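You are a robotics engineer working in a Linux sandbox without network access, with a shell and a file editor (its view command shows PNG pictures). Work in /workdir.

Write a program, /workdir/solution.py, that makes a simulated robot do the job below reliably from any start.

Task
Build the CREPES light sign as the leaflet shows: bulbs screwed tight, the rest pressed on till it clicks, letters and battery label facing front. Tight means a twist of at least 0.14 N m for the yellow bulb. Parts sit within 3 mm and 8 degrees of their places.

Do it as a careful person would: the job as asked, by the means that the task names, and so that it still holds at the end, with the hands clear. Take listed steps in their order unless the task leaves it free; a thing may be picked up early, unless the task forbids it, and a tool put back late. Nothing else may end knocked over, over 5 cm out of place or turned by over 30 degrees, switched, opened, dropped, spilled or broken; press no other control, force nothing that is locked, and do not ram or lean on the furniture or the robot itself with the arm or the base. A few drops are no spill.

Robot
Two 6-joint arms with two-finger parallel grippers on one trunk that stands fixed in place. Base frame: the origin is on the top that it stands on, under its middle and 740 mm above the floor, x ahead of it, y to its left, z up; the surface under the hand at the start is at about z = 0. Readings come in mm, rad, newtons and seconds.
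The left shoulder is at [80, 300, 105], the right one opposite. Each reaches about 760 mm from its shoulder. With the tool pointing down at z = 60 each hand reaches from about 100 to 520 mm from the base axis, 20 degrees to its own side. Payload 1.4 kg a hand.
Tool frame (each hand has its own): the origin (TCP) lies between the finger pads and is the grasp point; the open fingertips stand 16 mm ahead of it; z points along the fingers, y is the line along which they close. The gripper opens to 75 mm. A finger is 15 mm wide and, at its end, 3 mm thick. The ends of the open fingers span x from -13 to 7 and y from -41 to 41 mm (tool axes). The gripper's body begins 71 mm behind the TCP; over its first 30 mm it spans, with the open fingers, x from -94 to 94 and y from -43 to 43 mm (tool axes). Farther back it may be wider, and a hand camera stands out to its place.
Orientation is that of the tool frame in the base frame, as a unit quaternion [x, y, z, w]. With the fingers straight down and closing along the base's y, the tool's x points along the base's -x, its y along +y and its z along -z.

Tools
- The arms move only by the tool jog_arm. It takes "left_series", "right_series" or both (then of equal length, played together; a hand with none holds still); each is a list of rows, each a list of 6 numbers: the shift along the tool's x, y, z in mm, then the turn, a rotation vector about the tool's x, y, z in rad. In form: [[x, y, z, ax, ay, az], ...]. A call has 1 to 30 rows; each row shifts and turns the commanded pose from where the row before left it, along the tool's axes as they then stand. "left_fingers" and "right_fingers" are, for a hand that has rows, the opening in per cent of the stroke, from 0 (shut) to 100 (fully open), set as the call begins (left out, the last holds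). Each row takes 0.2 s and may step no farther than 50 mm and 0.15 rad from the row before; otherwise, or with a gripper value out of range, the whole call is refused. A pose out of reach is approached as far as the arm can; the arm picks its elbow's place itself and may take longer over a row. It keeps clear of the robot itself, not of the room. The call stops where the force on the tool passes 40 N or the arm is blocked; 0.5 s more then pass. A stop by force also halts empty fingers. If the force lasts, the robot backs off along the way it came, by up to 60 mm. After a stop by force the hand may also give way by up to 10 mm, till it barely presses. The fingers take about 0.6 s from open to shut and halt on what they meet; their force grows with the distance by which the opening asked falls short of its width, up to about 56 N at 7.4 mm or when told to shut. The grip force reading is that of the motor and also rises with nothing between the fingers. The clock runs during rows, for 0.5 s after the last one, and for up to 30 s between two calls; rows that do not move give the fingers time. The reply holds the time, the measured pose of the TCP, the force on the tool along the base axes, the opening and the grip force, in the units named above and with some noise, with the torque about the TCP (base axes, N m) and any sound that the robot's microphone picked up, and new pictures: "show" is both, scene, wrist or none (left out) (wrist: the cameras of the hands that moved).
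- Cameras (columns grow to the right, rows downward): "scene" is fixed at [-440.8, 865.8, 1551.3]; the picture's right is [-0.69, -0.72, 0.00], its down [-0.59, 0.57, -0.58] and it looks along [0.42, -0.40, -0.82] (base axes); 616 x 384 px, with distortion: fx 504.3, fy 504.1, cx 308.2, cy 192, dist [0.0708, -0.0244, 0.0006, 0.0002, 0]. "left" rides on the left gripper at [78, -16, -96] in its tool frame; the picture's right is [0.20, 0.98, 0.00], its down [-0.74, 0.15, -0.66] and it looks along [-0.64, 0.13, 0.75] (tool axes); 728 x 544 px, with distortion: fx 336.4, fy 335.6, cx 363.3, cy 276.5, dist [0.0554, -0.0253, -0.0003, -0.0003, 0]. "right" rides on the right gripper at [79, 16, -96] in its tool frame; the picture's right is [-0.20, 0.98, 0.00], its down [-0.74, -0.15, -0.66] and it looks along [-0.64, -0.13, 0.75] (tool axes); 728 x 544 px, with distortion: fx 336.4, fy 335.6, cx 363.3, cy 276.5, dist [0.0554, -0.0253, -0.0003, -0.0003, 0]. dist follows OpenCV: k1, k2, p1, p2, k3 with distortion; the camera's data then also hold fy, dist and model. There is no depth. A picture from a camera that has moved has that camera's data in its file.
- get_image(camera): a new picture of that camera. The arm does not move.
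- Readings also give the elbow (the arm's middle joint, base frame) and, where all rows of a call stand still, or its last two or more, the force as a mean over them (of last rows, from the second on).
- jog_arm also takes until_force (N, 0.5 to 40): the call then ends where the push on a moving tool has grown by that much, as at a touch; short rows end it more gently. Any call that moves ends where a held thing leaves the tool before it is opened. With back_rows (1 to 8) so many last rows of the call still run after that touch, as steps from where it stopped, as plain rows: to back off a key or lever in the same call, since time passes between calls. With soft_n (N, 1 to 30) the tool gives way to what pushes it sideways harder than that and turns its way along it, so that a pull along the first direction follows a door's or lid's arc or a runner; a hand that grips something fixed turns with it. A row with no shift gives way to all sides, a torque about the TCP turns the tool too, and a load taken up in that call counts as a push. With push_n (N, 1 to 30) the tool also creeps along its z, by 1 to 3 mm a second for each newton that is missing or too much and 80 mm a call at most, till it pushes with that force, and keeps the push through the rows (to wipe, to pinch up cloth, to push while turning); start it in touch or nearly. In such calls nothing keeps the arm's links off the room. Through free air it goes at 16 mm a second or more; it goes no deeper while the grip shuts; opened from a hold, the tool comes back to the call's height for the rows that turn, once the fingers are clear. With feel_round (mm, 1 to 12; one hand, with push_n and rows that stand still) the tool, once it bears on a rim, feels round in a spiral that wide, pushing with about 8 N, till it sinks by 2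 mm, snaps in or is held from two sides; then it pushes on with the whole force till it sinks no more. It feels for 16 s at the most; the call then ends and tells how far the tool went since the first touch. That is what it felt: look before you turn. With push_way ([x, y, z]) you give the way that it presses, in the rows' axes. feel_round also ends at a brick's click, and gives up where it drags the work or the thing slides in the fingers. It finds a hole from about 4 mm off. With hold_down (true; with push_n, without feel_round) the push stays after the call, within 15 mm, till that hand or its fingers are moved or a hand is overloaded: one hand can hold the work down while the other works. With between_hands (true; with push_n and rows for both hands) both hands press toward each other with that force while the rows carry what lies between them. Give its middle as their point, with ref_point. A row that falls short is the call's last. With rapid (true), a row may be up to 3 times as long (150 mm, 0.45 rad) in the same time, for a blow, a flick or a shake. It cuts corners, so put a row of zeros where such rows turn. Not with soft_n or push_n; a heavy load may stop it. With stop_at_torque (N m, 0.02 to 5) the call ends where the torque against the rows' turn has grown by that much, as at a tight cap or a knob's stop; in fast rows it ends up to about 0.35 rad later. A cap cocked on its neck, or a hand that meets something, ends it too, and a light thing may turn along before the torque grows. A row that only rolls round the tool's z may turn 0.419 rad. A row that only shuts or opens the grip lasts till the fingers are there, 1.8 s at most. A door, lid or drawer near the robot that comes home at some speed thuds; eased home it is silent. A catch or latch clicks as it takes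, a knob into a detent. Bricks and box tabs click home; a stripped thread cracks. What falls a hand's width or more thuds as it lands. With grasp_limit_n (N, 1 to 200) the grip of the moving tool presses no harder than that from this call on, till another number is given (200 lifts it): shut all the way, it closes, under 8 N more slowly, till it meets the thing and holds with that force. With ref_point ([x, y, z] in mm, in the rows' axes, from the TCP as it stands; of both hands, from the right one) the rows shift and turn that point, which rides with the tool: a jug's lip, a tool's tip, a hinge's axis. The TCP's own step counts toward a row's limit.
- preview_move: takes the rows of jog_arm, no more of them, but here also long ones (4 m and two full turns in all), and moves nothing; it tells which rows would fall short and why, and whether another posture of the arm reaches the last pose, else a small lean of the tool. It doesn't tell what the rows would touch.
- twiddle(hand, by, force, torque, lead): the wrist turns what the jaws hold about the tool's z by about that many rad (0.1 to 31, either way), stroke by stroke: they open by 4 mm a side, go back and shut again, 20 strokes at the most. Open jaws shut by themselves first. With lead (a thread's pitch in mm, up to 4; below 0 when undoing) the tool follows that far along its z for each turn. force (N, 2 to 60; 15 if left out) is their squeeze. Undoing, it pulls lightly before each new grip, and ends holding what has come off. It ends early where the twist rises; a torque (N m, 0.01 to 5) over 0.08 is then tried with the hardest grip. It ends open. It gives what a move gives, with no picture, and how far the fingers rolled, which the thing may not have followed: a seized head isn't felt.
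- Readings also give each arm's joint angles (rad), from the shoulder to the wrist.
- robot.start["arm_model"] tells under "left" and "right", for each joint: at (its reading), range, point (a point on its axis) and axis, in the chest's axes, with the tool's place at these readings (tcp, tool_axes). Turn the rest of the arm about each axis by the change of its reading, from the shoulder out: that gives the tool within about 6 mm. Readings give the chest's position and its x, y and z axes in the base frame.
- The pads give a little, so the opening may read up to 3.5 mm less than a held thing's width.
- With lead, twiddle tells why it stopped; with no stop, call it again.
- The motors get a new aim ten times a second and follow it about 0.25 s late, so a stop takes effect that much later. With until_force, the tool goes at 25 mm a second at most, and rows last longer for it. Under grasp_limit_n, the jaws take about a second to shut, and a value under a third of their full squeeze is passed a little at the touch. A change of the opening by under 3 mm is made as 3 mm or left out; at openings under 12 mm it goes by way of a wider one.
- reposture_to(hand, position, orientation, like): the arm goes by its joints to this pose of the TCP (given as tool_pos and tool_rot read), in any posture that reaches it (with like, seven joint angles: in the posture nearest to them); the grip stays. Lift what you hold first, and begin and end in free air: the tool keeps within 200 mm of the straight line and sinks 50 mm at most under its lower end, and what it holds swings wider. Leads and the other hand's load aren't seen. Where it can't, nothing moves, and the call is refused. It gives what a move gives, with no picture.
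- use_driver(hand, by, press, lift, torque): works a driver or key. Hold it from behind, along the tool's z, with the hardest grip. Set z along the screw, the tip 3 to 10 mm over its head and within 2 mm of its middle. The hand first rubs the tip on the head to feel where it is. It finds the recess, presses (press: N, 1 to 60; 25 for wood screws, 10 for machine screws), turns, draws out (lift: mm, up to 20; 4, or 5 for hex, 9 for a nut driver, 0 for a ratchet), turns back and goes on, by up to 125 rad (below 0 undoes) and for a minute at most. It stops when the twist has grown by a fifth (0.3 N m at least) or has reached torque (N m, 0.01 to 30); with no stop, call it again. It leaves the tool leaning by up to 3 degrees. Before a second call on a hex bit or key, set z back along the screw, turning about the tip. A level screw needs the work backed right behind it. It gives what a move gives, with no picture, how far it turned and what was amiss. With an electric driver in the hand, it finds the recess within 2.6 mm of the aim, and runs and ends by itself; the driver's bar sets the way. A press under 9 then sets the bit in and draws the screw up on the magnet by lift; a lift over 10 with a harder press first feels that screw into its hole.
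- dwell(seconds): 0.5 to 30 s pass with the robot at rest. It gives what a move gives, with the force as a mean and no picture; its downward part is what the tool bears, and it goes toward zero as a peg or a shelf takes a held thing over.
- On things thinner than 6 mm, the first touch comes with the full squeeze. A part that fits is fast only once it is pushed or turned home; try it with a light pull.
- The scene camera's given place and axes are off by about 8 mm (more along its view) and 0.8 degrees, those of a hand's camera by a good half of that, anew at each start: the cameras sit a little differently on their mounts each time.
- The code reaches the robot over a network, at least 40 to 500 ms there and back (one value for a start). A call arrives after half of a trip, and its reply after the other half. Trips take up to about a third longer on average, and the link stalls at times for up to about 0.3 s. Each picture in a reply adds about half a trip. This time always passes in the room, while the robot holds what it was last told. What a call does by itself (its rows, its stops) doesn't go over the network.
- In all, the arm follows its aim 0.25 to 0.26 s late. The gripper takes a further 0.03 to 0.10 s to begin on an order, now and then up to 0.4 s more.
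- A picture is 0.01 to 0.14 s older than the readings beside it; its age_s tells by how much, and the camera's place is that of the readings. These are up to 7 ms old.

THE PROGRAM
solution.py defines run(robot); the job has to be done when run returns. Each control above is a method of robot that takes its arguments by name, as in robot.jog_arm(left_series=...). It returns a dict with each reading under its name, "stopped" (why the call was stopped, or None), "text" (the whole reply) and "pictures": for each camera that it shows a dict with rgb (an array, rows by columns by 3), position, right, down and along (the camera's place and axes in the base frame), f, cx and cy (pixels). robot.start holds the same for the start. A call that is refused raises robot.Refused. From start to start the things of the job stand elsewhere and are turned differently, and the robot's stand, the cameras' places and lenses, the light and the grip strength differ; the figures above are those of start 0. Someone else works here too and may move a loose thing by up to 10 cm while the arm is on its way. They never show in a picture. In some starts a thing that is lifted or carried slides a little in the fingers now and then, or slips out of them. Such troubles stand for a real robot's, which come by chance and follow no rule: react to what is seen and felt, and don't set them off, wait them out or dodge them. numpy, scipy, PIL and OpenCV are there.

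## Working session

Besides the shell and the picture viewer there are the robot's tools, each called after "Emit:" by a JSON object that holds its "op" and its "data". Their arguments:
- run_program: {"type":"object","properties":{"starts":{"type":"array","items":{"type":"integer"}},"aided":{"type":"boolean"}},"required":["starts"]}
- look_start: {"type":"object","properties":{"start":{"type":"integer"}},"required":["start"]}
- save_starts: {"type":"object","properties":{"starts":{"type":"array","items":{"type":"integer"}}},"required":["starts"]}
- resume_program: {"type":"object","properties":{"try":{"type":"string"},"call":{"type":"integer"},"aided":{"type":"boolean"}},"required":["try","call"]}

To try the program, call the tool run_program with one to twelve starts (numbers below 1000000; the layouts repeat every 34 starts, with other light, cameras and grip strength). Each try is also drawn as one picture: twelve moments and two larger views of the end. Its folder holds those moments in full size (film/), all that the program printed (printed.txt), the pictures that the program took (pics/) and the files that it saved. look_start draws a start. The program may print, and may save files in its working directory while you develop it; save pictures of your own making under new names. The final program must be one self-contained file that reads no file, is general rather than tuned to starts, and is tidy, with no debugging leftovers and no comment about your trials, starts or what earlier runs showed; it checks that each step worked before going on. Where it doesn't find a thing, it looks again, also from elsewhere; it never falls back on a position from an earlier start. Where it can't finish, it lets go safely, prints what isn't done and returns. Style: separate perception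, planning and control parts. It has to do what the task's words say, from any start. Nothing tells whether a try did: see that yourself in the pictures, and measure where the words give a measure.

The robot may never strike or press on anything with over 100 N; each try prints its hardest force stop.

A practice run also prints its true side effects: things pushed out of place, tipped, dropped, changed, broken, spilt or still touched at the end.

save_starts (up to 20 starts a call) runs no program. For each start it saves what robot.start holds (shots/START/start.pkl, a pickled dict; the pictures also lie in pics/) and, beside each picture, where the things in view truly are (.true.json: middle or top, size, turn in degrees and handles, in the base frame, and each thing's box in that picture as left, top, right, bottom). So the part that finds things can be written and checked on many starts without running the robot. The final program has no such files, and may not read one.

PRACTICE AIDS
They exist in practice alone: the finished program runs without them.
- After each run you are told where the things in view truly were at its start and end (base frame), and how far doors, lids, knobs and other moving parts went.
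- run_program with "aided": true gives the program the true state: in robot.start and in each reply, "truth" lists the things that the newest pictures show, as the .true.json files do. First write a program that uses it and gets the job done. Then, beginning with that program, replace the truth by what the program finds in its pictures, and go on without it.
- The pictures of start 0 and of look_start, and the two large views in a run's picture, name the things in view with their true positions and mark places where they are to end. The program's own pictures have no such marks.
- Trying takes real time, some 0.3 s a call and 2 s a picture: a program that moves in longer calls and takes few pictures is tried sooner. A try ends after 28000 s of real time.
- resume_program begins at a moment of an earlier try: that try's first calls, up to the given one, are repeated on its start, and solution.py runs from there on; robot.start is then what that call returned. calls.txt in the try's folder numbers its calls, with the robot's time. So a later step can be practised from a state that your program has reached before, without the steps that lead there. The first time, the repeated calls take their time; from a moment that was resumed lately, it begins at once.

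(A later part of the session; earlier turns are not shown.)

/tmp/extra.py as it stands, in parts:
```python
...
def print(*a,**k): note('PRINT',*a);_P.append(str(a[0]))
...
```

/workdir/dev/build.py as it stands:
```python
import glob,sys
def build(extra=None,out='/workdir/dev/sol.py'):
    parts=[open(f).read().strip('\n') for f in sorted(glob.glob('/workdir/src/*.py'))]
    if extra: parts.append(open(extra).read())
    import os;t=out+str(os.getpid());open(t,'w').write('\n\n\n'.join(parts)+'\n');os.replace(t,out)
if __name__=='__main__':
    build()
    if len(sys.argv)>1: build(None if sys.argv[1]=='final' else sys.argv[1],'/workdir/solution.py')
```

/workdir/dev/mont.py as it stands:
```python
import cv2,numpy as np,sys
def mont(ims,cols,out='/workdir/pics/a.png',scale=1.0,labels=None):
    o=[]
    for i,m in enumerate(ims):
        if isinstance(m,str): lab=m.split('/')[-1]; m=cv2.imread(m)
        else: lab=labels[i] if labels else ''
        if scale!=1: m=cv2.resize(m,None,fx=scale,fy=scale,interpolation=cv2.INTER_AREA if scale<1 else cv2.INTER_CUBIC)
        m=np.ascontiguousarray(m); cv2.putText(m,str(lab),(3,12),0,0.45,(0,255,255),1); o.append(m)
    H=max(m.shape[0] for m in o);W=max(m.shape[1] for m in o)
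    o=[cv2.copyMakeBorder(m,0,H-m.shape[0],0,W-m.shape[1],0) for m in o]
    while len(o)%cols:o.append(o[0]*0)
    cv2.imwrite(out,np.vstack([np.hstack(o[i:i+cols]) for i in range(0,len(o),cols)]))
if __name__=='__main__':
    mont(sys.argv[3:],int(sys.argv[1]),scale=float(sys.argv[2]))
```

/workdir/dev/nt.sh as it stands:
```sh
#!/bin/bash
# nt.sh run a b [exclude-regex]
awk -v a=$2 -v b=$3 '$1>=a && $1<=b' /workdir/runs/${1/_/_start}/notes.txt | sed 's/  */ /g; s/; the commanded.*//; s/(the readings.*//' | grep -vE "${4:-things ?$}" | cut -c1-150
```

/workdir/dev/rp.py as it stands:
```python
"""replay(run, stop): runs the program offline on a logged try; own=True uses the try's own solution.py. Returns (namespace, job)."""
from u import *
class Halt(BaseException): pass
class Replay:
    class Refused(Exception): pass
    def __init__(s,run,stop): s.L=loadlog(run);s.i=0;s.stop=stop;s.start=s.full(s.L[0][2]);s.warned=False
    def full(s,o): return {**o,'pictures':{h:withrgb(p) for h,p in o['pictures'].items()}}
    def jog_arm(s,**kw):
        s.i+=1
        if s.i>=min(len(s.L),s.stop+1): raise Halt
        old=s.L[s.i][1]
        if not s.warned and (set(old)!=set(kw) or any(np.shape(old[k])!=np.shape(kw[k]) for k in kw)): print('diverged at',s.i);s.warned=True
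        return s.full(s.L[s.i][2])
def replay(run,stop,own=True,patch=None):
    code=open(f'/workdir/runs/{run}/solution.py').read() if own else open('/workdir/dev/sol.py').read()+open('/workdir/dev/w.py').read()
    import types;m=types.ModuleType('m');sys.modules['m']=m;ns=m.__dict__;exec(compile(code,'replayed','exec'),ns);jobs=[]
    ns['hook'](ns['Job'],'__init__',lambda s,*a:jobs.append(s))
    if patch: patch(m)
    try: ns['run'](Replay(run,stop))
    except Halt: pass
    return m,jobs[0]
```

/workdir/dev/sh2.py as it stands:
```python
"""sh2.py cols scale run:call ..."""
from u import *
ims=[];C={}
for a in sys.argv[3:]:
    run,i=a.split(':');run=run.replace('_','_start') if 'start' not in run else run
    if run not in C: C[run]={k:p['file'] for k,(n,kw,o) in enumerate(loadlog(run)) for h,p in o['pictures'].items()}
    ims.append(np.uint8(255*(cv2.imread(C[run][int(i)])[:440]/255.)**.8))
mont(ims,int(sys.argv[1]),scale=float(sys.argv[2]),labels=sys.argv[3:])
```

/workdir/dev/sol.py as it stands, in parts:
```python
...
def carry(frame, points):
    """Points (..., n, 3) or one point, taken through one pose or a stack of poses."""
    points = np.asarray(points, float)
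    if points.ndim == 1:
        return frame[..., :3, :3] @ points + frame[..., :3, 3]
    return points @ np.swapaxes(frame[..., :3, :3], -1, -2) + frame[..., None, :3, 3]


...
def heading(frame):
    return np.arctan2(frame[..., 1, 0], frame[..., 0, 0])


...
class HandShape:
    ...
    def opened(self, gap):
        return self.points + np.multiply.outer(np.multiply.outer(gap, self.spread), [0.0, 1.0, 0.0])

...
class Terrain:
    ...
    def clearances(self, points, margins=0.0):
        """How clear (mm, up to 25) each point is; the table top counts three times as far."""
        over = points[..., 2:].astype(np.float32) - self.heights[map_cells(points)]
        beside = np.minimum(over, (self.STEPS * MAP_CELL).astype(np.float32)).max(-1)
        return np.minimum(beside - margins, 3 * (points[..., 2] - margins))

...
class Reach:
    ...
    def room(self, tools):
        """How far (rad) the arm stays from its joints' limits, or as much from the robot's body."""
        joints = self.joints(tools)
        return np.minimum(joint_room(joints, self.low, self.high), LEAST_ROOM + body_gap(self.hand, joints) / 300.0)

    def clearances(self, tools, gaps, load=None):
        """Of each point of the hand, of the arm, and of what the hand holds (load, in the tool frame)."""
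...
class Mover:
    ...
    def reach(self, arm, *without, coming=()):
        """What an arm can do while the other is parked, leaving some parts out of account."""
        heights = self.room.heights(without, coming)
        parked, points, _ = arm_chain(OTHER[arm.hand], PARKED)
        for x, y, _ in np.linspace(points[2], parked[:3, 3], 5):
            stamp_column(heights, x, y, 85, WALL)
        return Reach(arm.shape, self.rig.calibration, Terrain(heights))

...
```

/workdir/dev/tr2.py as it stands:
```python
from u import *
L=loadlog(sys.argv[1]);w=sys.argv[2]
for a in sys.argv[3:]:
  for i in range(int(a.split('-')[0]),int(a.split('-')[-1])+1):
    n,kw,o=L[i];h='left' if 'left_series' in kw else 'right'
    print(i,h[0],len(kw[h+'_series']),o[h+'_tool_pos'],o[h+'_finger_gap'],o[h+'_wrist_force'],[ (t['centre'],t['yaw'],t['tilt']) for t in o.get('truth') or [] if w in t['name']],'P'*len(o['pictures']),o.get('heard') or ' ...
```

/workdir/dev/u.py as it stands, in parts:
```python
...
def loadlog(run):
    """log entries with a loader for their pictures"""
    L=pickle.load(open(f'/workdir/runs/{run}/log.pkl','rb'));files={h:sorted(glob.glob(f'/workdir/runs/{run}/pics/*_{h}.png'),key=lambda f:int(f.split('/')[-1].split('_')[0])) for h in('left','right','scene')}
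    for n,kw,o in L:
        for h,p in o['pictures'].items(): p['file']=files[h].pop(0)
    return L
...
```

View /workdir/pics/a.png

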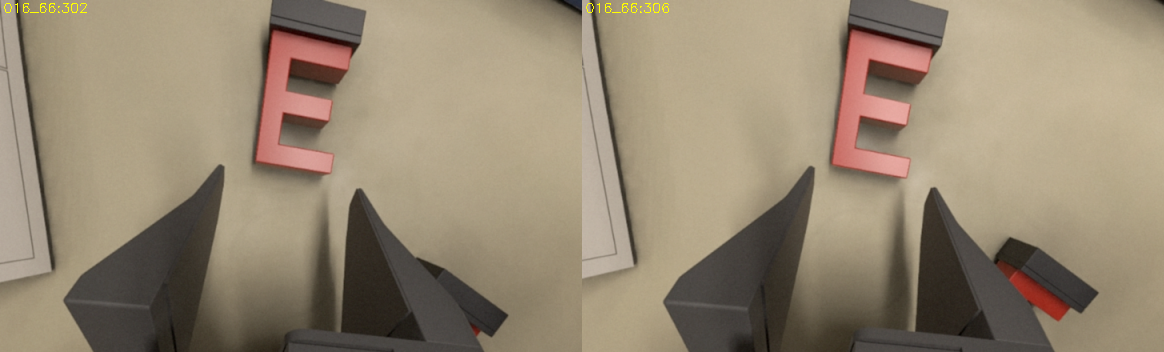

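```bash
cd /workdir/dev && python3 - <<'E'
from u import *
L=loadlog('016_start66');last={}
for i,(n,kw,o) in enumerate(L[:320]):
    E=sorted([(t['centre'],t['yaw']) for t in o.get('truth') or [] if 'letter e' in t['name']])
    if E and str(E)!=last.get('e') and len(E)==2: print(i,E);last['e']=str(E)
E
grep -n "things .*E(" ../runs/016_start66/notes.txt | cut -c1-250; grep -n "ASIDE\|DRAG" ../runs/016_start66/notes.txt | cut -c1-150
```

```text
0 [([285.0, 395.0, 13.0], 78.0), ([343.0, 357.0, 13.0], 140.0)]
297 [([285.0, 394.0, 13.0], 79.0), ([343.0, 357.0, 13.0], 140.0)]
298 [([343.0, 357.0, 13.0], 140.0), ([407.0, 202.0, 38.0], 168.0)]
299 [([343.0, 357.0, 13.0], 140.0), ([406.0, 201.0, 14.0], 167.0)]
300 [([343.0, 357.0, 13.0], 140.0), ([406.0, 201.0, 13.0], 167.0)]
303 [([328.0, 342.0, 13.0], 142.0), ([406.0, 201.0, 13.0], 167.0)]
304 [([327.0, 341.0, 13.0], 142.0), ([406.0, 201.0, 13.0], 167.0)]
305 [([327.0, 342.0, 13.0], 142.0), ([406.0, 201.0, 13.0], 167.0)]
308 [([327.0, 342.0, 13.0], 142.0), ([406.0, 200.0, 13.0], 167.0)]
309 [([327.0, 342.0, 13.0], 142.0), ([439.0, 401.0, 66.0], 62.0)]
310 [([327.0, 342.0, 13.0], 142.0), ([443.0, 402.0, 44.0], 62.0)]
315 [([327.0, 342.0, 13.0], 142.0), ([444.0, 402.0, 44.0], 63.0)]
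316 [([294.0, 73.0, 159.0], -22.0), ([327.0, 342.0, 13.0], 142.0)]
317 [([292.0, 74.0, 126.0], -23.0), ([327.0, 342.0, 13.0], 142.0)]
318 [([291.0, 73.0, 120.0], -23.0), ([327.0, 342.0, 13.0], 142.0)]
319 [([291.0, 74.0, 121.0], -23.0), ([327.0, 342.0, 13.0], 142.0)]
22:21 78s things R(304,227)1.5 C(450,265)1.2 bul(306,-200)1.1 bul(380,-189)1.1 E(338,361)1.0 bul(388,-265)0.8 P(529,404)0.6 bul(317,-274)0.4 S(310,520)0.2 bat(492,-266)1.6 kno(159,-249)1.0
24:23 115s things E(280,401)0.7
270:348 1007s things E(323,346)0.6
```

```bash
cd /workdir/dev && cat > t30.py <<'E'
from rp import *
m,job=replay('016_start66',303)
arm=job.rig.arms['left'];E=[t for t in job.room.things if t.kind.name=='E']
for t in E: print(t.middle,np.degrees(heading(t.pose)))
tool=arm.tool;print(tool)
th=min(E,key=lambda t:norm(t.middle-[400,200,13]))
r=job.mover.reach(arm,th)
c=r.clearances(tool,66.7);k=np.argsort(c)[:5];P=carry(tool,r.shape.opened(66.7));print(c[k],[ (r.shape.opened(66.7)[i],P[i]) for i in k if i<len(P)])
body=P[r.shape.points[:,2]<-60];print(body[body[:,2].argsort()[:8]])
o=[t for t in E if t is not th][0];print(carry(o.pose,o.kind.model.corners))
E
time python3 t30.py
```

```text
303 873s real 143.04 cpu 141.68 2 prints, last: ['knob: the knob was not gripped']
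[338.8 361.   13.1] 139.20380065577328
[397.2 198.5  13.1] 165.89125012468176
[[ -0.1  -1.   -0.2 399.8]
 [ -0.8   0.2  -0.6 238.2]
 [  0.6   0.1  -0.8  27.2]
 [  0.    0.    0.    1. ]]
[ 1.4  3.7  8.9  9.  13.9] [(array([-100. ,   45.4,  -66. ]), array([380.4, 364.5,  17.5])), (array([-96.,  43., -69.]), array([382.8, 362.8,  22.2])), (array([-100. ,   33.4,  -66. ]), array([392.1, 361.9,  16.6])), (array([-82.2,  43. , -69. ]), array([381.1, 352.3,  30.9])), (array([-96. ,  25.8, -69. ]), array([399.5, 359.1,  21. ]))]
[[468.8 345.   11.2]
 [457.1 347.6  12.1]
 [466.6 344.3  16.2]
 [392.1 361.9  16.6]
 [449.8 348.   17.4]
 [380.4 364.5  17.5]
 [433.1 351.7  18.6]
 [416.3 355.4  19.8]]
[[328.7 311.    1.2]
 [385.4 376.7  -5. ]
 [330.1 312.7  31.1]
 [386.8 378.3  24.9]
 [290.8 343.7   1.2]
 [347.5 409.4  -5. ]
 [292.2 345.3  31.1]
 [348.9 411.   24.9]]
real	2m24.065s
user	2m21.558s
sys	0m0.467s
```

```bash
cd /workdir/dev && cat t29.py; python3 t29.py 2>&1 | cut -c1-200
```

```text
from u import *
import glob
for d in sorted(glob.glob('/workdir/runs/01[345]_start*')):
    try: N=open(d+'/notes.txt').read().split('\n')
    except: continue
    S=[l for l in N if 'slipped out' in l]
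    if not S: continue
    L=loadlog(d.split('/')[-1])
    for l in S:
        i=int(l.split()[0]);name=l.split('the ')[1].split()[0];w={'bulb':'yellow'}.get(name,name if len(name)>1 else 'letter '+name.lower())
        kw,o=L[i][1:];h='left' if 'left_series' in kw else 'right';p=np.array(o[h+'_tool_pos']);p0=L[i-1][2][h+'_tool_pos']
        T=sorted([t for t in o['truth'] if w in t['name']],key=lambda t:np.linalg.norm((t['centre']-p)[:2]))
        print(d[-11:],i,name,'from',np.round(p0),'at',p.round(),o['stopped'][:18] if o['stopped'] else None,len(kw[h+'_series']),T and (T[0]['centre'],T[0]['tilt']))
/013_start9 457 S from [482. 499.  74.] at [512. 514. 241.] stopped in row 8 ( 19 ([569.0, 616.0, 13.0], 94)
014_start14 410 S from [306. 165. 102.] at [248. -19. 110.] stopped in row 10  18 ([169.0, 5.0, 23.0], 93)
014_start15 269 C from [272. 319.  19.] at [390. 386. 171.] stopped in row 8 ( 20 ([317.0, 385.0, 24.0], 93)
/014_start4 281 battery from [ 529. -408.   20.] at [ 507. -381.  214.] stopped in row 9 ( 27 ([617.0, -365.0, 14.0], 90)
/014_start4 338 C from [451.  -6. 190.] at [471. 163. 100.] stopped in row 10  10 ([557.0, 122.0, 13.0], 94)
/014_start4 344 C from [523. 132.  29.] at [424. 190.  82.] stopped in row 8 ( 20 ([482.0, 138.0, 13.0], 94)
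/014_start4 379 R from [333. 346.  23.] at [459. 153.  44.] stopped in row 20  20 ([440.0, 225.0, 13.0], 94)
/014_start8 271 battery from [ 318. -280.   62.] at [ 271. -277.  121.] stopped in row 16  28 ([328.0, -213.0, 14.0], 90)
/014_start8 309 C from [ 199. -128.   22.] at [217. -71. 132.] stopped in row 7 ( 22 ([207.0, -141.0, 13.0], 94)
/014_start8 415 P from [157. -82.  97.] at [154. -83.  73.] stopped in row 4 ( 4 ([190.0, -60.0, 24.0], 93)
/014_start8 490 S from [315. 431.  20.] at [366. 437.  88.] stopped in row 6 ( 18 ([304.0, 459.0, 13.0], 94)
015_start18 330 C from [532. 383.  23.] at [553. 299. 229.] stopped in row 11  16 ([645.0, 528.0, 13.0], 94)
015_start19 247 battery from [418.  92.  16.] at [425.  70. 144.] stopped in row 8 ( 22 ([486.0, 41.0, 14.0], 90)
015_start19 279 C from [318. 447.  22.] at [313. 428.  80.] stopped in row 7 ( 16 ([317.0, 450.0, 13.0], 94)
015_start19 319 R from [490. 307.  76.] at [322.  98. 235.] stopped in row 21  27 ([420.0, 40.0, 24.0], 93)
015_start19 340 R from [468. 145.  76.] at [344.  86. 209.] stopped in row 17  26 ([413.0, -78.0, 15.0], 96)
015_start21 263 battery from [ 473. -231.   17.] at [ 448. -210.  134.] stopped in row 9 ( 22 ([559.0, -179.0, 14.0], 90)
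015_start21 328 battery from [ 326. -195.   18.] at [ 332. -185.  122.] stopped in row 8 ( 30 ([360.0, -137.0, 38.0], 0)
015_start21 490 S from [452. 375.  19.] at [429. 362. 124.] stopped in row 17  29 ([545.0, 493.0, 13.0], 94)
015_start23 377 E from [372. 290.  15.] at [377. 291.  94.] stopped in row 5 ( 27 ([399.0, 265.0, 13.0], 94)
015_start28 532 S from [537. 467.  16.] at [515. 428. 238.] stopped in row 9 ( 16 ([563.0, 448.0, 13.0], 94)
015_start28 549 S from [172. -84.  73.] at [203. -48. 152.] stopped in row 6 ( 20 ([165.0, -72.0, 43.0], 0)
```

```bash
cd /workdir && dev/nt.sh 016_36 338 366 "head pan" | cut -c1-170; cd dev; python3 tr2.py 016_start36 "letter r" 344-366 | grep "P" | cut -c1-170; cat ../src/20*.py | sed -n 95,192p
```

```text
339 1136s put
339 1136s PLAN letter 2 (R) [300. 78. 13.] r/65>[240. 120. 0.]u l/7>[320. 372. 62.]u cpu 9.1
341 1154s sight R 0.71 193 [-1. 0.5 -5.5 -0.2 0.5 -0.4]
344 1158s took 45.00 [ 0.4 0. -1. 0. -0.1 0. ] F [-0.6, -0.7, -0.8]
346 1167s REPLY stopped in row 16 (right hand): the held thing left the tool
346 1167s PRINT letter 2 (R): the R slipped out of the fingers
349 1178s look 273.00 ('left', [306.0, 325.0, 347.0])
349 1178s things R(296,174)0.2*
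349 1178s PLAN letter 2 (R) [297. 175. 25.] l/90>[498. 418. 25.]l l/42>[200. 40. 0.]u l/7>[320. 372. 62.]u cpu 2.5
350 1184s REPLY stopped in row 8 (left hand): the force on the tool passed its limit at 44 N 
350 1184s PRINT letter 2 (R): a move was cut short: stopped in row 8 (left hand): the force on the tool passed its limit at 44 N 
350 1184s PLAN letter 2 (R) [297. 175. 25.] l/90>[404. 40. 25.]l l/42>[240. 0. 0.]u l/7>[320. 372. 62.]u cpu 3.6
351 1189s FORCE [-5.2, -4.6, 38.0] move
352 1190s FORCE [-0.3, -3.2, 17.6] resume
352 1190s RESUME
353 1191s FORCE [-1.7, -2.6, 17.7] shot
353 1191s sight R 0.51 49 [ 0.3 -1.7 5. 4.8 0.1 0. ]
354 1193s REPLY stopped in row 4 (left hand): the force on the tool passed its limit at 57 N 
354 1193s FORCE [-2.3, -2.7, 18.3] take
355 1194s FORCE [-3.3, -2.5, 17.7] grip
356 1196s PRINT letter 2 (R): the R was not gripped
356 1196s PLAN letter 2 (R) [296. 182. 25.] l/90>[371. -82. 25.]l l/42>[200. 40. 0.]u l/7>[320. 372. 62.]u cpu 4.1
357 1202s sight R 0.52 91 [-0.4 2. -1.1 -0.7 0.1 -0. ]
361 1207s took 19.20 [ 1.6 0. -0.5 0. 0.4 0. ] F [0.9, -0.9, 1.1]
362 1211s held SLID [-23. 2.7 31. -4.8 -33.9 -2.8] gap 19.20 64 0.09/13 0.45/62
362 1211s PRINT letter 2 (R): the R has slid too far to be put down there
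364 1214s held [ 0.2 0.6 0.3 0.1 -0.3 0.6] gap 19.20 11 0.47/69 0.52/68
365 1219s held [ 0.3 0.3 -0.2 0. -0.2 0.5] gap 19.20 11 0.42/55 0.52/67
346 r 16 [249.2, 107.7, 86.0] 6.0 [0.9, -0.6, 0.4] [([295.0, 182.0, 38.0], -125.0, 70)] P 
349 l 18 [321.4, 211.4, 270.0] 74.5 [0.4, 0.2, 0.9] [([295.0, 182.0, 38.0], -125.0, 70)] P 
350 l 8 [319.8, 196.1, 85.2] 33.5 [0.3, 0.1, 4.1] [([295.0, 182.0, 38.0], -128.0, 70)] P 
351 l 4 [317.4, 197.2, 78.5] 33.5 [-5.2, -4.6, 38.0] [([295.0, 182.0, 38.0], -128.0, 70)] P 
353 l 1 [319.4, 196.3, 84.2] 33.5 [-1.7, -2.6, 17.7] [([295.0, 182.0, 38.0], -128.0, 70)] P 
357 l 5 [311.4, 207.9, 62.6] 41.5 [0.2, -0.6, 0.4] [([295.0, 182.0, 38.0], -125.0, 70)] P 
362 l 13 [348.0, -15.9, 43.6] 19.2 [-1.0, 1.4, -0.9] [([354.0, -40.0, 58.0], -78.0, 70)] P 
364 l 1 [348.7, -16.3, 84.3] 19.2 [-1.7, 2.7, -1.4] [([355.0, -41.0, 99.0], -78.0, 70)] P 
365 l 13 [142.9, 82.7, 79.8] 19.2 [0.0, -0.9, -0.4] [([176.0, 80.0, 79.0], -1.0, 37)] P 
            if normal[0] > 0.1:
                for point in spaced(a, b, spacing):
                    rows.append(edge_rows(around(point), around(normal, -half), around(normal, half), 0.0))
        return np.vstack(rows)


class Hull:
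    """The convex hull of some points."""

    def __init__(self, points, material):
        self.hull, self.material, self.frame = ConvexHull(points), material, np.eye(4)
        self.low, self.high = self.hull.min_bound, self.hull.max_bound

    def holds(self, p):
        return np.all(p @ self.hull.equations[:, :3].T + self.hull.equations[:, 3] <= 0, 1)

    def edges(self, spacing):
        rows, normals = [], self.hull.equations[:, :3]
        for face, (corners, neighbours) in enumerate(zip(self.hull.simplices, self.hull.neighbors)):
            for k, other in enumerate(neighbours):
                if other > face and normals[face] @ normals[other] < 0.999:
                    a, b = self.hull.points[np.sort(np.delete(corners, k))]
                    rows.append(edge_rows(spaced(a, b, spacing), normals[face], normals[other], 0.0))
        return np.vstack(rows)


def rectangle(x0, x1, y0, y1):
    return [(x0, y0), (x1, y0), (x1, y1), (x0, y1)]


def box(x0, x1, y0, y1, z0, z1, material, bevel=0.0):
    return Prism([rectangle(x0, x1, y0, y1)], z0, z1, material, bevel)


def rod(x, y, radius, bottom, top, material, bore=0.0):
    return Lathe(rectangle(bore, radius, bottom, top), material, shift(x, y, 0))


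def pin(x, y, radius, bottom, top, material):
    profile = [(0, bottom), (radius, bottom), (radius, top - 1), (radius - 1, top), (0, top)]
    return Lathe(profile, material, shift(x, y, 0))


class Model:
    """A rigid thing: its edges for fitting to pictures and its voxels (1 mm) for sight lines."""

    def __init__(self, solids, spacing=3.0):
        self.solids = solids
        bounds = [carry(s.frame, list(product(*zip(s.low, s.high)))) for s in solids]
        self.low, self.high = np.vstack(bounds).min(0), np.vstack(bounds).max(0)
        self.middle = (self.low + self.high) / 2
        self.corners = np.array(list(product(*zip(self.low, self.high))))
        self.origin = np.floor(self.low) - 1
        self.voxels = np.zeros(np.ceil(self.high - self.origin).astype(int) + 1, np.uint8)
        tables = []
        for index, (solid, bound) in enumerate(zip(solids, bounds)):
            first = np.floor(bound.min(0) - self.origin).astype(int)
            last = np.ceil(bound.max(0) - self.origin).astype(int)
            for layer in range(first[2], last[2]):
                cells = np.mgrid[first[0]:last[0], first[1]:last[1], layer:layer + 1].reshape(3, -1).T
                filled = solid.holds(carry(inverse(solid.frame), cells + self.origin + 0.5))
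                self.voxels[tuple(cells[filled].T)] = solid.material
            rows, rotation = solid.edges(spacing), solid.frame[:3, :3]
            tables.append(np.c_[carry(solid.frame, rows[:, :3]), rows[:, 3:6] @ rotation.T,
                                rows[:, 6:9] @ rotation.T, rows[:, 9], np.full(len(rows), index)])
        table = np.vstack(tables)
        self.points, self.first, self.second = table[:, :3], table[:, 3:6], table[:, 6:9]
        self.radius, self.owner = table[:, 9:10], table[:, 10].astype(int)
        self.material = np.array([solid.material for solid in solids])[self.owner]
        self.sharp = np.sum(self.first * self.second, 1) < 0.75

    def material_at(self, points):
        cells = np.floor(points - self.origin).astype(np.int32)
        cells = np.clip(cells, 0, np.array(self.voxels.shape, np.int32) - 1)
        return self.voxels[cells[..., 0], cells[..., 1], cells[..., 2]]

    def first_hit(self, starts, directions):
        """The material that each ray meets first."""
        with np.errstate(divide="ignore", invalid="ignore"):
            a, b = (self.low - starts) / directions, (self.high - starts) / directions
        enter = np.maximum(np.nanmax(np.minimum(a, b), 1), 0.0)
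        length = np.nanmin(np.maximum(a, b), 1) - enter
        hit = np.zeros(len(starts), np.uint8)
        for begin in np.arange(0.0, 480.0, 30.0):
            open_ = np.flatnonzero((hit == NOTHING) & (length > begin))
            if not len(open_):
                break
            along = enter[open_, None] + begin + np.arange(0.5, 30.0, 1.5)
            met = self.material_at(starts[open_, None] + along[..., None] * directions[open_, None])
            hit[open_] = met[np.arange(len(open_)), (met > 0).argmax(1)]
        return hit

    def skin(self, spacing):
        """Points on the surface, about that far apart."""
        filled = self.voxels > 0
        cells = np.argwhere(filled & ~ndimage.binary_erosion(filled))
        _, keep = np.unique(cells // spacing, axis=0, return_index=True)
        return cells[keep] + self.origin + 0.5
```

```bash
cd /workdir/dev && python3 sh2.py 3 0.7 016_36:349 016_36:350 016_36:357 && cat > t31.py <<'E'
from rp import *
import pickle
run,stop=sys.argv[1],int(sys.argv[2])
m,job=replay(run,stop)
pickle.dump(dict(values=job.rig.calibration.values,spread=job.rig.calibration.spread,mounts={h:a.mount for h,a in job.rig.arms.items()},
  things=[(t.kind.name,t.pose,t.seat is not None) for t in job.room.things],ceiling=job.room.ceiling,fixtures=job.room.fixtures,accounted=job.room.accounted),open(f'/workdir/dev/st_{run}_{stop}.pkl','wb'))
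E
time python3 t31.py 016_start36 348
```

```text
348 1173s real 236.82 cpu 236.67 4 prints, last: ['letter 2 (R): the R slipped out of the fingers']
real	3m57.969s
user	3m55.599s
sys	0m1.458s
```

View /workdir/pics/a.png

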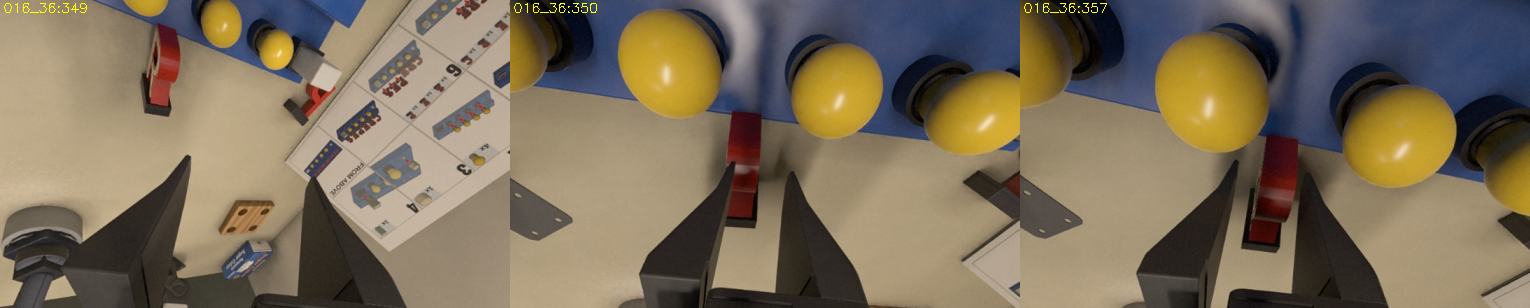

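```bash
cd /workdir && sed -n 1,200p src/10*.py | grep -n "^def \|^[A-Z_, ]* = " ; sed -n 1,40p src/30*.py; cat src/00*.py; cat src/67*.py | sed -n 1,55p
```

```text
5:HANDS = ("left", "right")
6:SIDE = {"left": 1.0, "right": -1.0}
7:OTHER = {"left": "right", "right": "left"}
8:UP = np.array([0.0, 0.0, 1.0])
10:ARM_FOOT = np.array([60.0, 300.0, 105.0])
11:SHOULDER_OFFSET, UPPER_ARM, FOREARM, FOREARM_BEND, WRIST_LINK = 20.0, 264.0, 252.2, 0.2402, 74.0
12:WRIST_TO_TCP = np.array([44.0, 0.0, 166.2])
14:JOINT_RANGE = np.array([[-2.58, -1.535, 0.28, -1.535, 0.04, -2.058], [3.01, 2.058, 3.05, 1.535, 3.1, 2.058]])
15:JOINT_LOW = np.array([-1.9, -0.9, 0.42, -1.536, 0.35, -2.059])
16:JOINT_HIGH = np.array([1.6, 2.059, 2.8, 1.52, 2.79, 2.059])
19:def turn(axis, angle):
31:def pose(rotation=np.eye(3), position=(0.0, 0.0, 0.0)):
38:def shift(x, y, z):
42:def inverse(frame):
47:def carry(frame, points):
55:def on_table(x, y, yaw):
60:def at_height(frame, other):
65:def heading(frame):
69:def to_step(frame):
75:def from_step(step):
79:def blend(start, end, share):
84:def apart(a, b):
90:def unit(vectors):
95:def wrap(angle):
99:def swing(source, target):
106:def arm_chain(hand, joints):
124:def arm_pose(hand, joints):
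128:def arm_joints(hand, tool):
147:def foot_distance(points):
152:def body_gap(hand, joints):
161:def joint_room(joints, low=JOINT_LOW, high=JOINT_HIGH):
# ----------------------------------------------------------------------------------------------
# The kit: shapes of its parts (origin under the middle, x to the reader's right, y to the back)
# ----------------------------------------------------------------------------------------------

WORD = "CREPES"
FRONT_ROW, BACK_ROW, LOW_STEP, HIGH_STEP = -40.0, 45.0, 30.5, 62.0
SOCKETS, SHAFT, HOLDER = (-108.0, -36.0, 36.0, 108.0), -175.3, 179.0
LETTER_PLACES = 62.0 * (np.arange(6) - 2.5)
SOCKET_RIM, SHAFT_TOP, HOLDER_RIM, PEG_TOP = 49.4, 46.0, 52.6, 73.0
GLOBE_CENTRE, GLOBE_RADIUS = 46.5, 20.1
BLOCK_FLOOR, BLOCK_TOP = 4.0, 22.0
THREAD_START, THREAD_LENGTH, THREAD_PITCH = 41.5, 11.5, 3.6
KIT_COUNTS = {"bulb": len(SOCKETS), "knob": 1, "battery": 1, **{letter: WORD.count(letter) for letter in WORD}}


@dataclass(eq=False)
class Seat:
    """A part's place on the base, and how far over it the part first meets the base."""
    name: str
    kind: str
    frame: np.ndarray
    lead: float


def seats():
    """The seats in the leaflet's order; that of a bulb is where its thread begins."""
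    return [*(Seat(f"bulb {number}", "bulb", shift(x, FRONT_ROW, THREAD_START), SOCKET_RIM - THREAD_START)
              for number, x in enumerate(SOCKETS, 1)),
            Seat("knob", "knob", shift(SHAFT, FRONT_ROW, 33.5), SHAFT_TOP - 33.5),
            Seat("battery", "battery", shift(HOLDER, FRONT_ROW, LOW_STEP), HOLDER_RIM - LOW_STEP),
            *(Seat(f"letter {number} ({letter})", letter, shift(x, BACK_ROW, HIGH_STEP), PEG_TOP - HIGH_STEP)
              for number, (letter, x) in enumerate(zip(WORD, LETTER_PLACES), 1))]


def arc(x, y, rx, ry, first, last, count):
    angles = np.radians(np.linspace(first, last, count))
    return np.c_[x + rx * np.cos(angles), y + ry * np.sin(angles)]


def pen_stroke(path, width, cap):
"""Builds the CREPES light sign: bulbs, dimmer knob, battery pack and letters, in the leaflet's order."""

from dataclasses import dataclass, field
from itertools import product

import cv2
import numpy as np
from numpy.linalg import norm
from scipy import ndimage
from scipy.spatial import ConvexHull
from scipy.spatial.transform import Rotation


# ----------------------------------------------------------------------------------------------
# Planning: where to look from
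# ----------------------------------------------------------------------------------------------

VIEW_LOW, VIEW_HIGH = np.array([-1.4, -0.35, 0.6, 0.4, 0.6, -1.95]), np.array([1.3, 1.1, 2.4, 1.48, 2.54, 1.95])


@dataclass
class Wish:
    """Points to be seen from about a distance, the way they face, how much each is still wanted, and views had."""
    points: np.ndarray
    distance: float
    facing: np.ndarray = field(default_factory=UP.copy)
    weights: np.ndarray = 1.0
    tried: list = field(default_factory=list)

    def quality(self, cameras):
        """How well (0 to 1) each camera would show each point in the part of its picture above the fingers."""
        seen = carry(inverse(cameras), self.points)
        across, down = np.moveaxis(seen[..., :2] / np.maximum(seen[..., 2:], 1.0), -1, 0)
        framed = ramp(np.abs(across), 1.0, 0.85) * ramp(down, -0.76, -0.64) * ramp(down - 0.35 * np.abs(across), -0.1, -0.2)
        length = np.linalg.norm(seen, axis=-1)
        square_on = (cameras[:, None, :3, 3] - self.points) @ self.facing / length
        near = ramp(length / self.distance, 2.4, 1.0) * ramp(length / self.distance, 0.4, 0.75)
        return framed * near * ramp(square_on, 0.15 + 0.2 * self.facing[2], 0.85)


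class ViewFinder:
    """A stock of poses of one hand in which its camera looks down on the table."""

    def __init__(self, hand, mount, random):
        joints = random.uniform(VIEW_LOW, VIEW_HIGH, (24000, 6))
        tools = arm_pose(hand, joints)
        gaze = (tools @ mount)[:, 2, :3] @ unit([0.0, -0.42, 1.0])
        usable = (gaze < -0.5) & (tools[:, 2, 3] > 70) & (SIDE[hand] * tools[:, 1, 3] > -130)
        self.hand, self.joints, self.tools, self.cameras = hand, joints[usable], tools[usable], tools[usable] @ mount

    def ranked(self, reach, now, wish):
        """(merit, hand, joint readings) of the best free views."""
        ends = np.stack([self.tools[:, :3, 3], self.cameras[:, :3, 3]], 1)
        options = np.flatnonzero(reach.terrain.clearance(ends) > 20.0)[:1500000 // len(wish.points)]
        quality = wish.quality(self.cameras[options]) * wish.weights
        discount = 1 - 0.07 * np.abs(self.joints[options] - now).max(1)
        for hand, joints in wish.tried:
            if hand == self.hand:
                discount *= ramp(np.linalg.norm(self.joints[options] - joints, axis=1), 0.2, 1.2)
        best = np.argsort(-quality.sum(1) * discount)[:200]
        options, quality, discount = options[best], quality[best], discount[best]
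        for share in (0.1, 0.2, 0.35):
            between = wish.points + share * (self.cameras[options, None, :3, 3] - wish.points)
            quality *= np.where(reach.terrain.heights[map_cells(between)][..., 0] < between[..., 2] + 10.0, 1.0, 0.6)
        tools = self.tools[options]
        joints = reach.joints(tools)
        merits = quality.sum(1) * discount * (reach.room(tools) > 0.02) * (reach.clearance(tools, STROKE) > 14.0)
        return [(merits[k], self.hand, joints[k]) for k in np.argsort(-merits)[:6] if merits[k] > 0]
```

```bash
cd /workdir && cat src/65*.py | sed -n 1,120p; grep -n "def swing" -A8 src/10*.py; grep -n "def at_height" -A5 src/*.py
```

```text
# ----------------------------------------------------------------------------------------------
# Planning: chains of transfers that bring a part to its seat
# ----------------------------------------------------------------------------------------------


def opening_for(width, tight=False):
    return np.minimum(width + (9.0 if tight else 22.0), STROKE)


def good_grips(reaches, kind, frame):
    """How many grips take a part that rests on the table with room to spare."""
    poses = kind.alike(frame)[::3]
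    tools, gaps = poses[:, None] @ kind.tools, np.tile(opening_for(kind.widths), (len(poses), 1))
    count = 0
    for reach in reaches.values():
        roomy = reach.lifting_room(tools, 12.0) > 0.07
        count += np.sum(reach.entry_clearance(tools[roomy], gaps[roomy]) > 5.0) if roomy.any() else 0
    return count


@dataclass
class Station:
    """Poses in which a part may be left, how far it must go straight up there, what that costs, and the seat there."""
    poses: np.ndarray
    lift: float
    cost: np.ndarray = 0.0
    seat: Seat = None

    def __post_init__(self):
        self.cost = np.zeros(len(self.poses)) + self.cost


@dataclass
class Transfer:
    """One hand takes the part from one pose and leaves it in another, at a station."""
    hand: str
    grip: Grip
    source: np.ndarray
    target: np.ndarray
    station: Station


class TransferPlanner:
    """The cheapest chain from a station to one of some goals; clearances are checked only as they are needed."""

    def __init__(self, kind, reaches, start, layovers, goals, shunned=(), fewest=1, later_reaches=None):
        self.kind, self.stations, self.fewest = kind, [start, *layovers, *goals], fewest
        self.reaches, self.later_reaches = reaches, later_reaches or reaches
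        self.poses = np.concatenate([station.poses for station in self.stations])
        self.station = np.repeat(np.arange(len(self.stations)), [len(station.poses) for station in self.stations])
        self.lift, self.seated = np.array([(station.lift, station.seat is not None) for station in self.stations])[self.station].T
        self.fee = np.concatenate([station.cost for station in self.stations])
        self.first, self.last = self.station == 0, self.station > len(layovers)
        self.free_choice = ~self.first & (self.seated == 0)
        self.costs = np.stack([self._reach_costs(reaches[hand]) for hand in HANDS], 1)
        lean = np.arccos(np.clip(-kind.tools[:, 2, 2], -1, 1))
        self.costs[self.seated > 0] += np.where([grip.firm for grip in kind.grips], 2.5 * lean ** 2, np.inf)
        for hand, grip in shunned:
            self.costs[self.first, HANDS.index(hand)] += [0.6 * (other is grip) for other in kind.grips]
        self.checked = np.zeros(self.costs.shape[:2], bool)

    def _reach_costs(self, reach):
        room = reach.lifting_room(self.poses[:, None] @ self.kind.tools, self.lift[:, None])
        costs = 12 * np.maximum(0.2 - room, 0) ** 2 + 50 * np.maximum(LEAST_ROOM - room, 0)
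        return np.where(room > 0.08 * self.free_choice[:, None], costs, np.inf) + [grip.cost for grip in self.kind.grips]

    def _check(self, index, side):
        """Adds the cost of nearness to obstacles and of a cramped arm for all grips of one hand at one pose."""
        reach = (self.reaches if self.first[index] else self.later_reaches)[HANDS[side]]
        costs = self.costs[index, side]
        open_ = np.flatnonzero(np.isfinite(costs))
        tools = self.poses[index] @ self.kind.tools[open_]
        clear = reach.entry_clearance(tools, opening_for(self.kind.widths[open_], self.seated[index]))
        joints = reach.joints(tools)
        cramp = np.maximum(np.c_[joints[:, 0] - 1.0, joints[:, 2] - 2.2, joints[:, 1:4].sum(1) - 3.5], 0.0).sum(1)
        squeeze = 0.005 * np.maximum(14 - clear, 0) ** 2 + (0.3 if self.seated[index] else 1.0) * np.maximum(LEAST_CLEARANCE - clear, 0)
        costs[open_] += np.where(clear > 5.0 * self.free_choice[index], squeeze + 0.6 * cramp, np.inf)
        self.checked[index, side] = True

    def _cheapest(self):
        """The least cost as far as is known, and (source, side, grip, target) of each transfer in that chain."""
        costs = self.costs.reshape(len(self.poses), -1)
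        arrived, rounds, best = np.where(self.first, 0.0, np.inf), [], (np.inf, 0, 0)
        for count in range(1, 6):
            if count >= best[0]:
                break
            taking = arrived[:, None] + costs
            sources = taking.argmin(0)
            leaving = taking.min(0) + costs
            columns, arrived = leaving.argmin(1), leaving.min(1) + 1.0 + self.fee
            origins = np.arange(len(arrived))
            goal = np.flatnonzero(self.last)[arrived[self.last].argmin()]
            best = min(best, (arrived[goal], count, goal)) if count >= self.fewest else best
            if self.kind.round:
                order = np.lexsort((arrived, self.station))
                origins = order[np.searchsorted(self.station[order], self.station)]
            arrived = np.where(self.first | self.last, np.inf, arrived[origins])
            rounds.append((sources, columns, origins))
        chain, target = [], best[2]
        for number in reversed(range(best[1] if np.isfinite(best[0]) else 0)):
            sources, columns, _ = rounds[number]
            source = sources[columns[target]]
            chain.insert(0, (source, *divmod(columns[target], len(self.kind.grips)), target))
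            target = rounds[number - 1][2][source]
        return best[0], chain

    def plan(self):
        """The cost and the transfers; there are none if no chain is possible."""
        for index, side in product(np.flatnonzero(~self.free_choice), (0, 1)):
            self._check(index, side)
        while True:
            cost, chain = self._cheapest()
            doubtful = {(index, side) for source, side, _, target in chain for index in (source, target)
                        if not self.checked[index, side]}
            if not doubtful:
                return cost, [Transfer(HANDS[side], self.kind.grips[grip], self.poses[source], self.poses[target],
                                       self.stations[self.station[target]]) for source, side, grip, target in chain]
            for index, side in doubtful:
                for other in np.flatnonzero((self.station == self.station[index]) & ~self.checked[:, side]):
                    self._check(other, side)
99:def swing(source, target):
100-    """The smallest rotation that takes one direction to another."""
101-    axis = np.cross(unit(source), unit(target))
102-    angle = np.arctan2(np.linalg.norm(axis), unit(source) @ unit(target))
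103-    return Rotation.from_rotvec(unit(axis) * angle).as_matrix()
104-
105-
106-def arm_chain(hand, joints):
107-    """The tool pose, and a point on each joint's axis and that axis, for stacked joint angles."""
src/10_geometry.py:60:def at_height(frame, other):
src/10_geometry.py-61-    """A pose, moved up or down to the height of another."""
src/10_geometry.py-62-    return shift(0, 0, other[2, 3] - frame[2, 3]) @ frame
src/10_geometry.py-63-
src/10_geometry.py-64-
src/10_geometry.py-65-def heading(frame):
```

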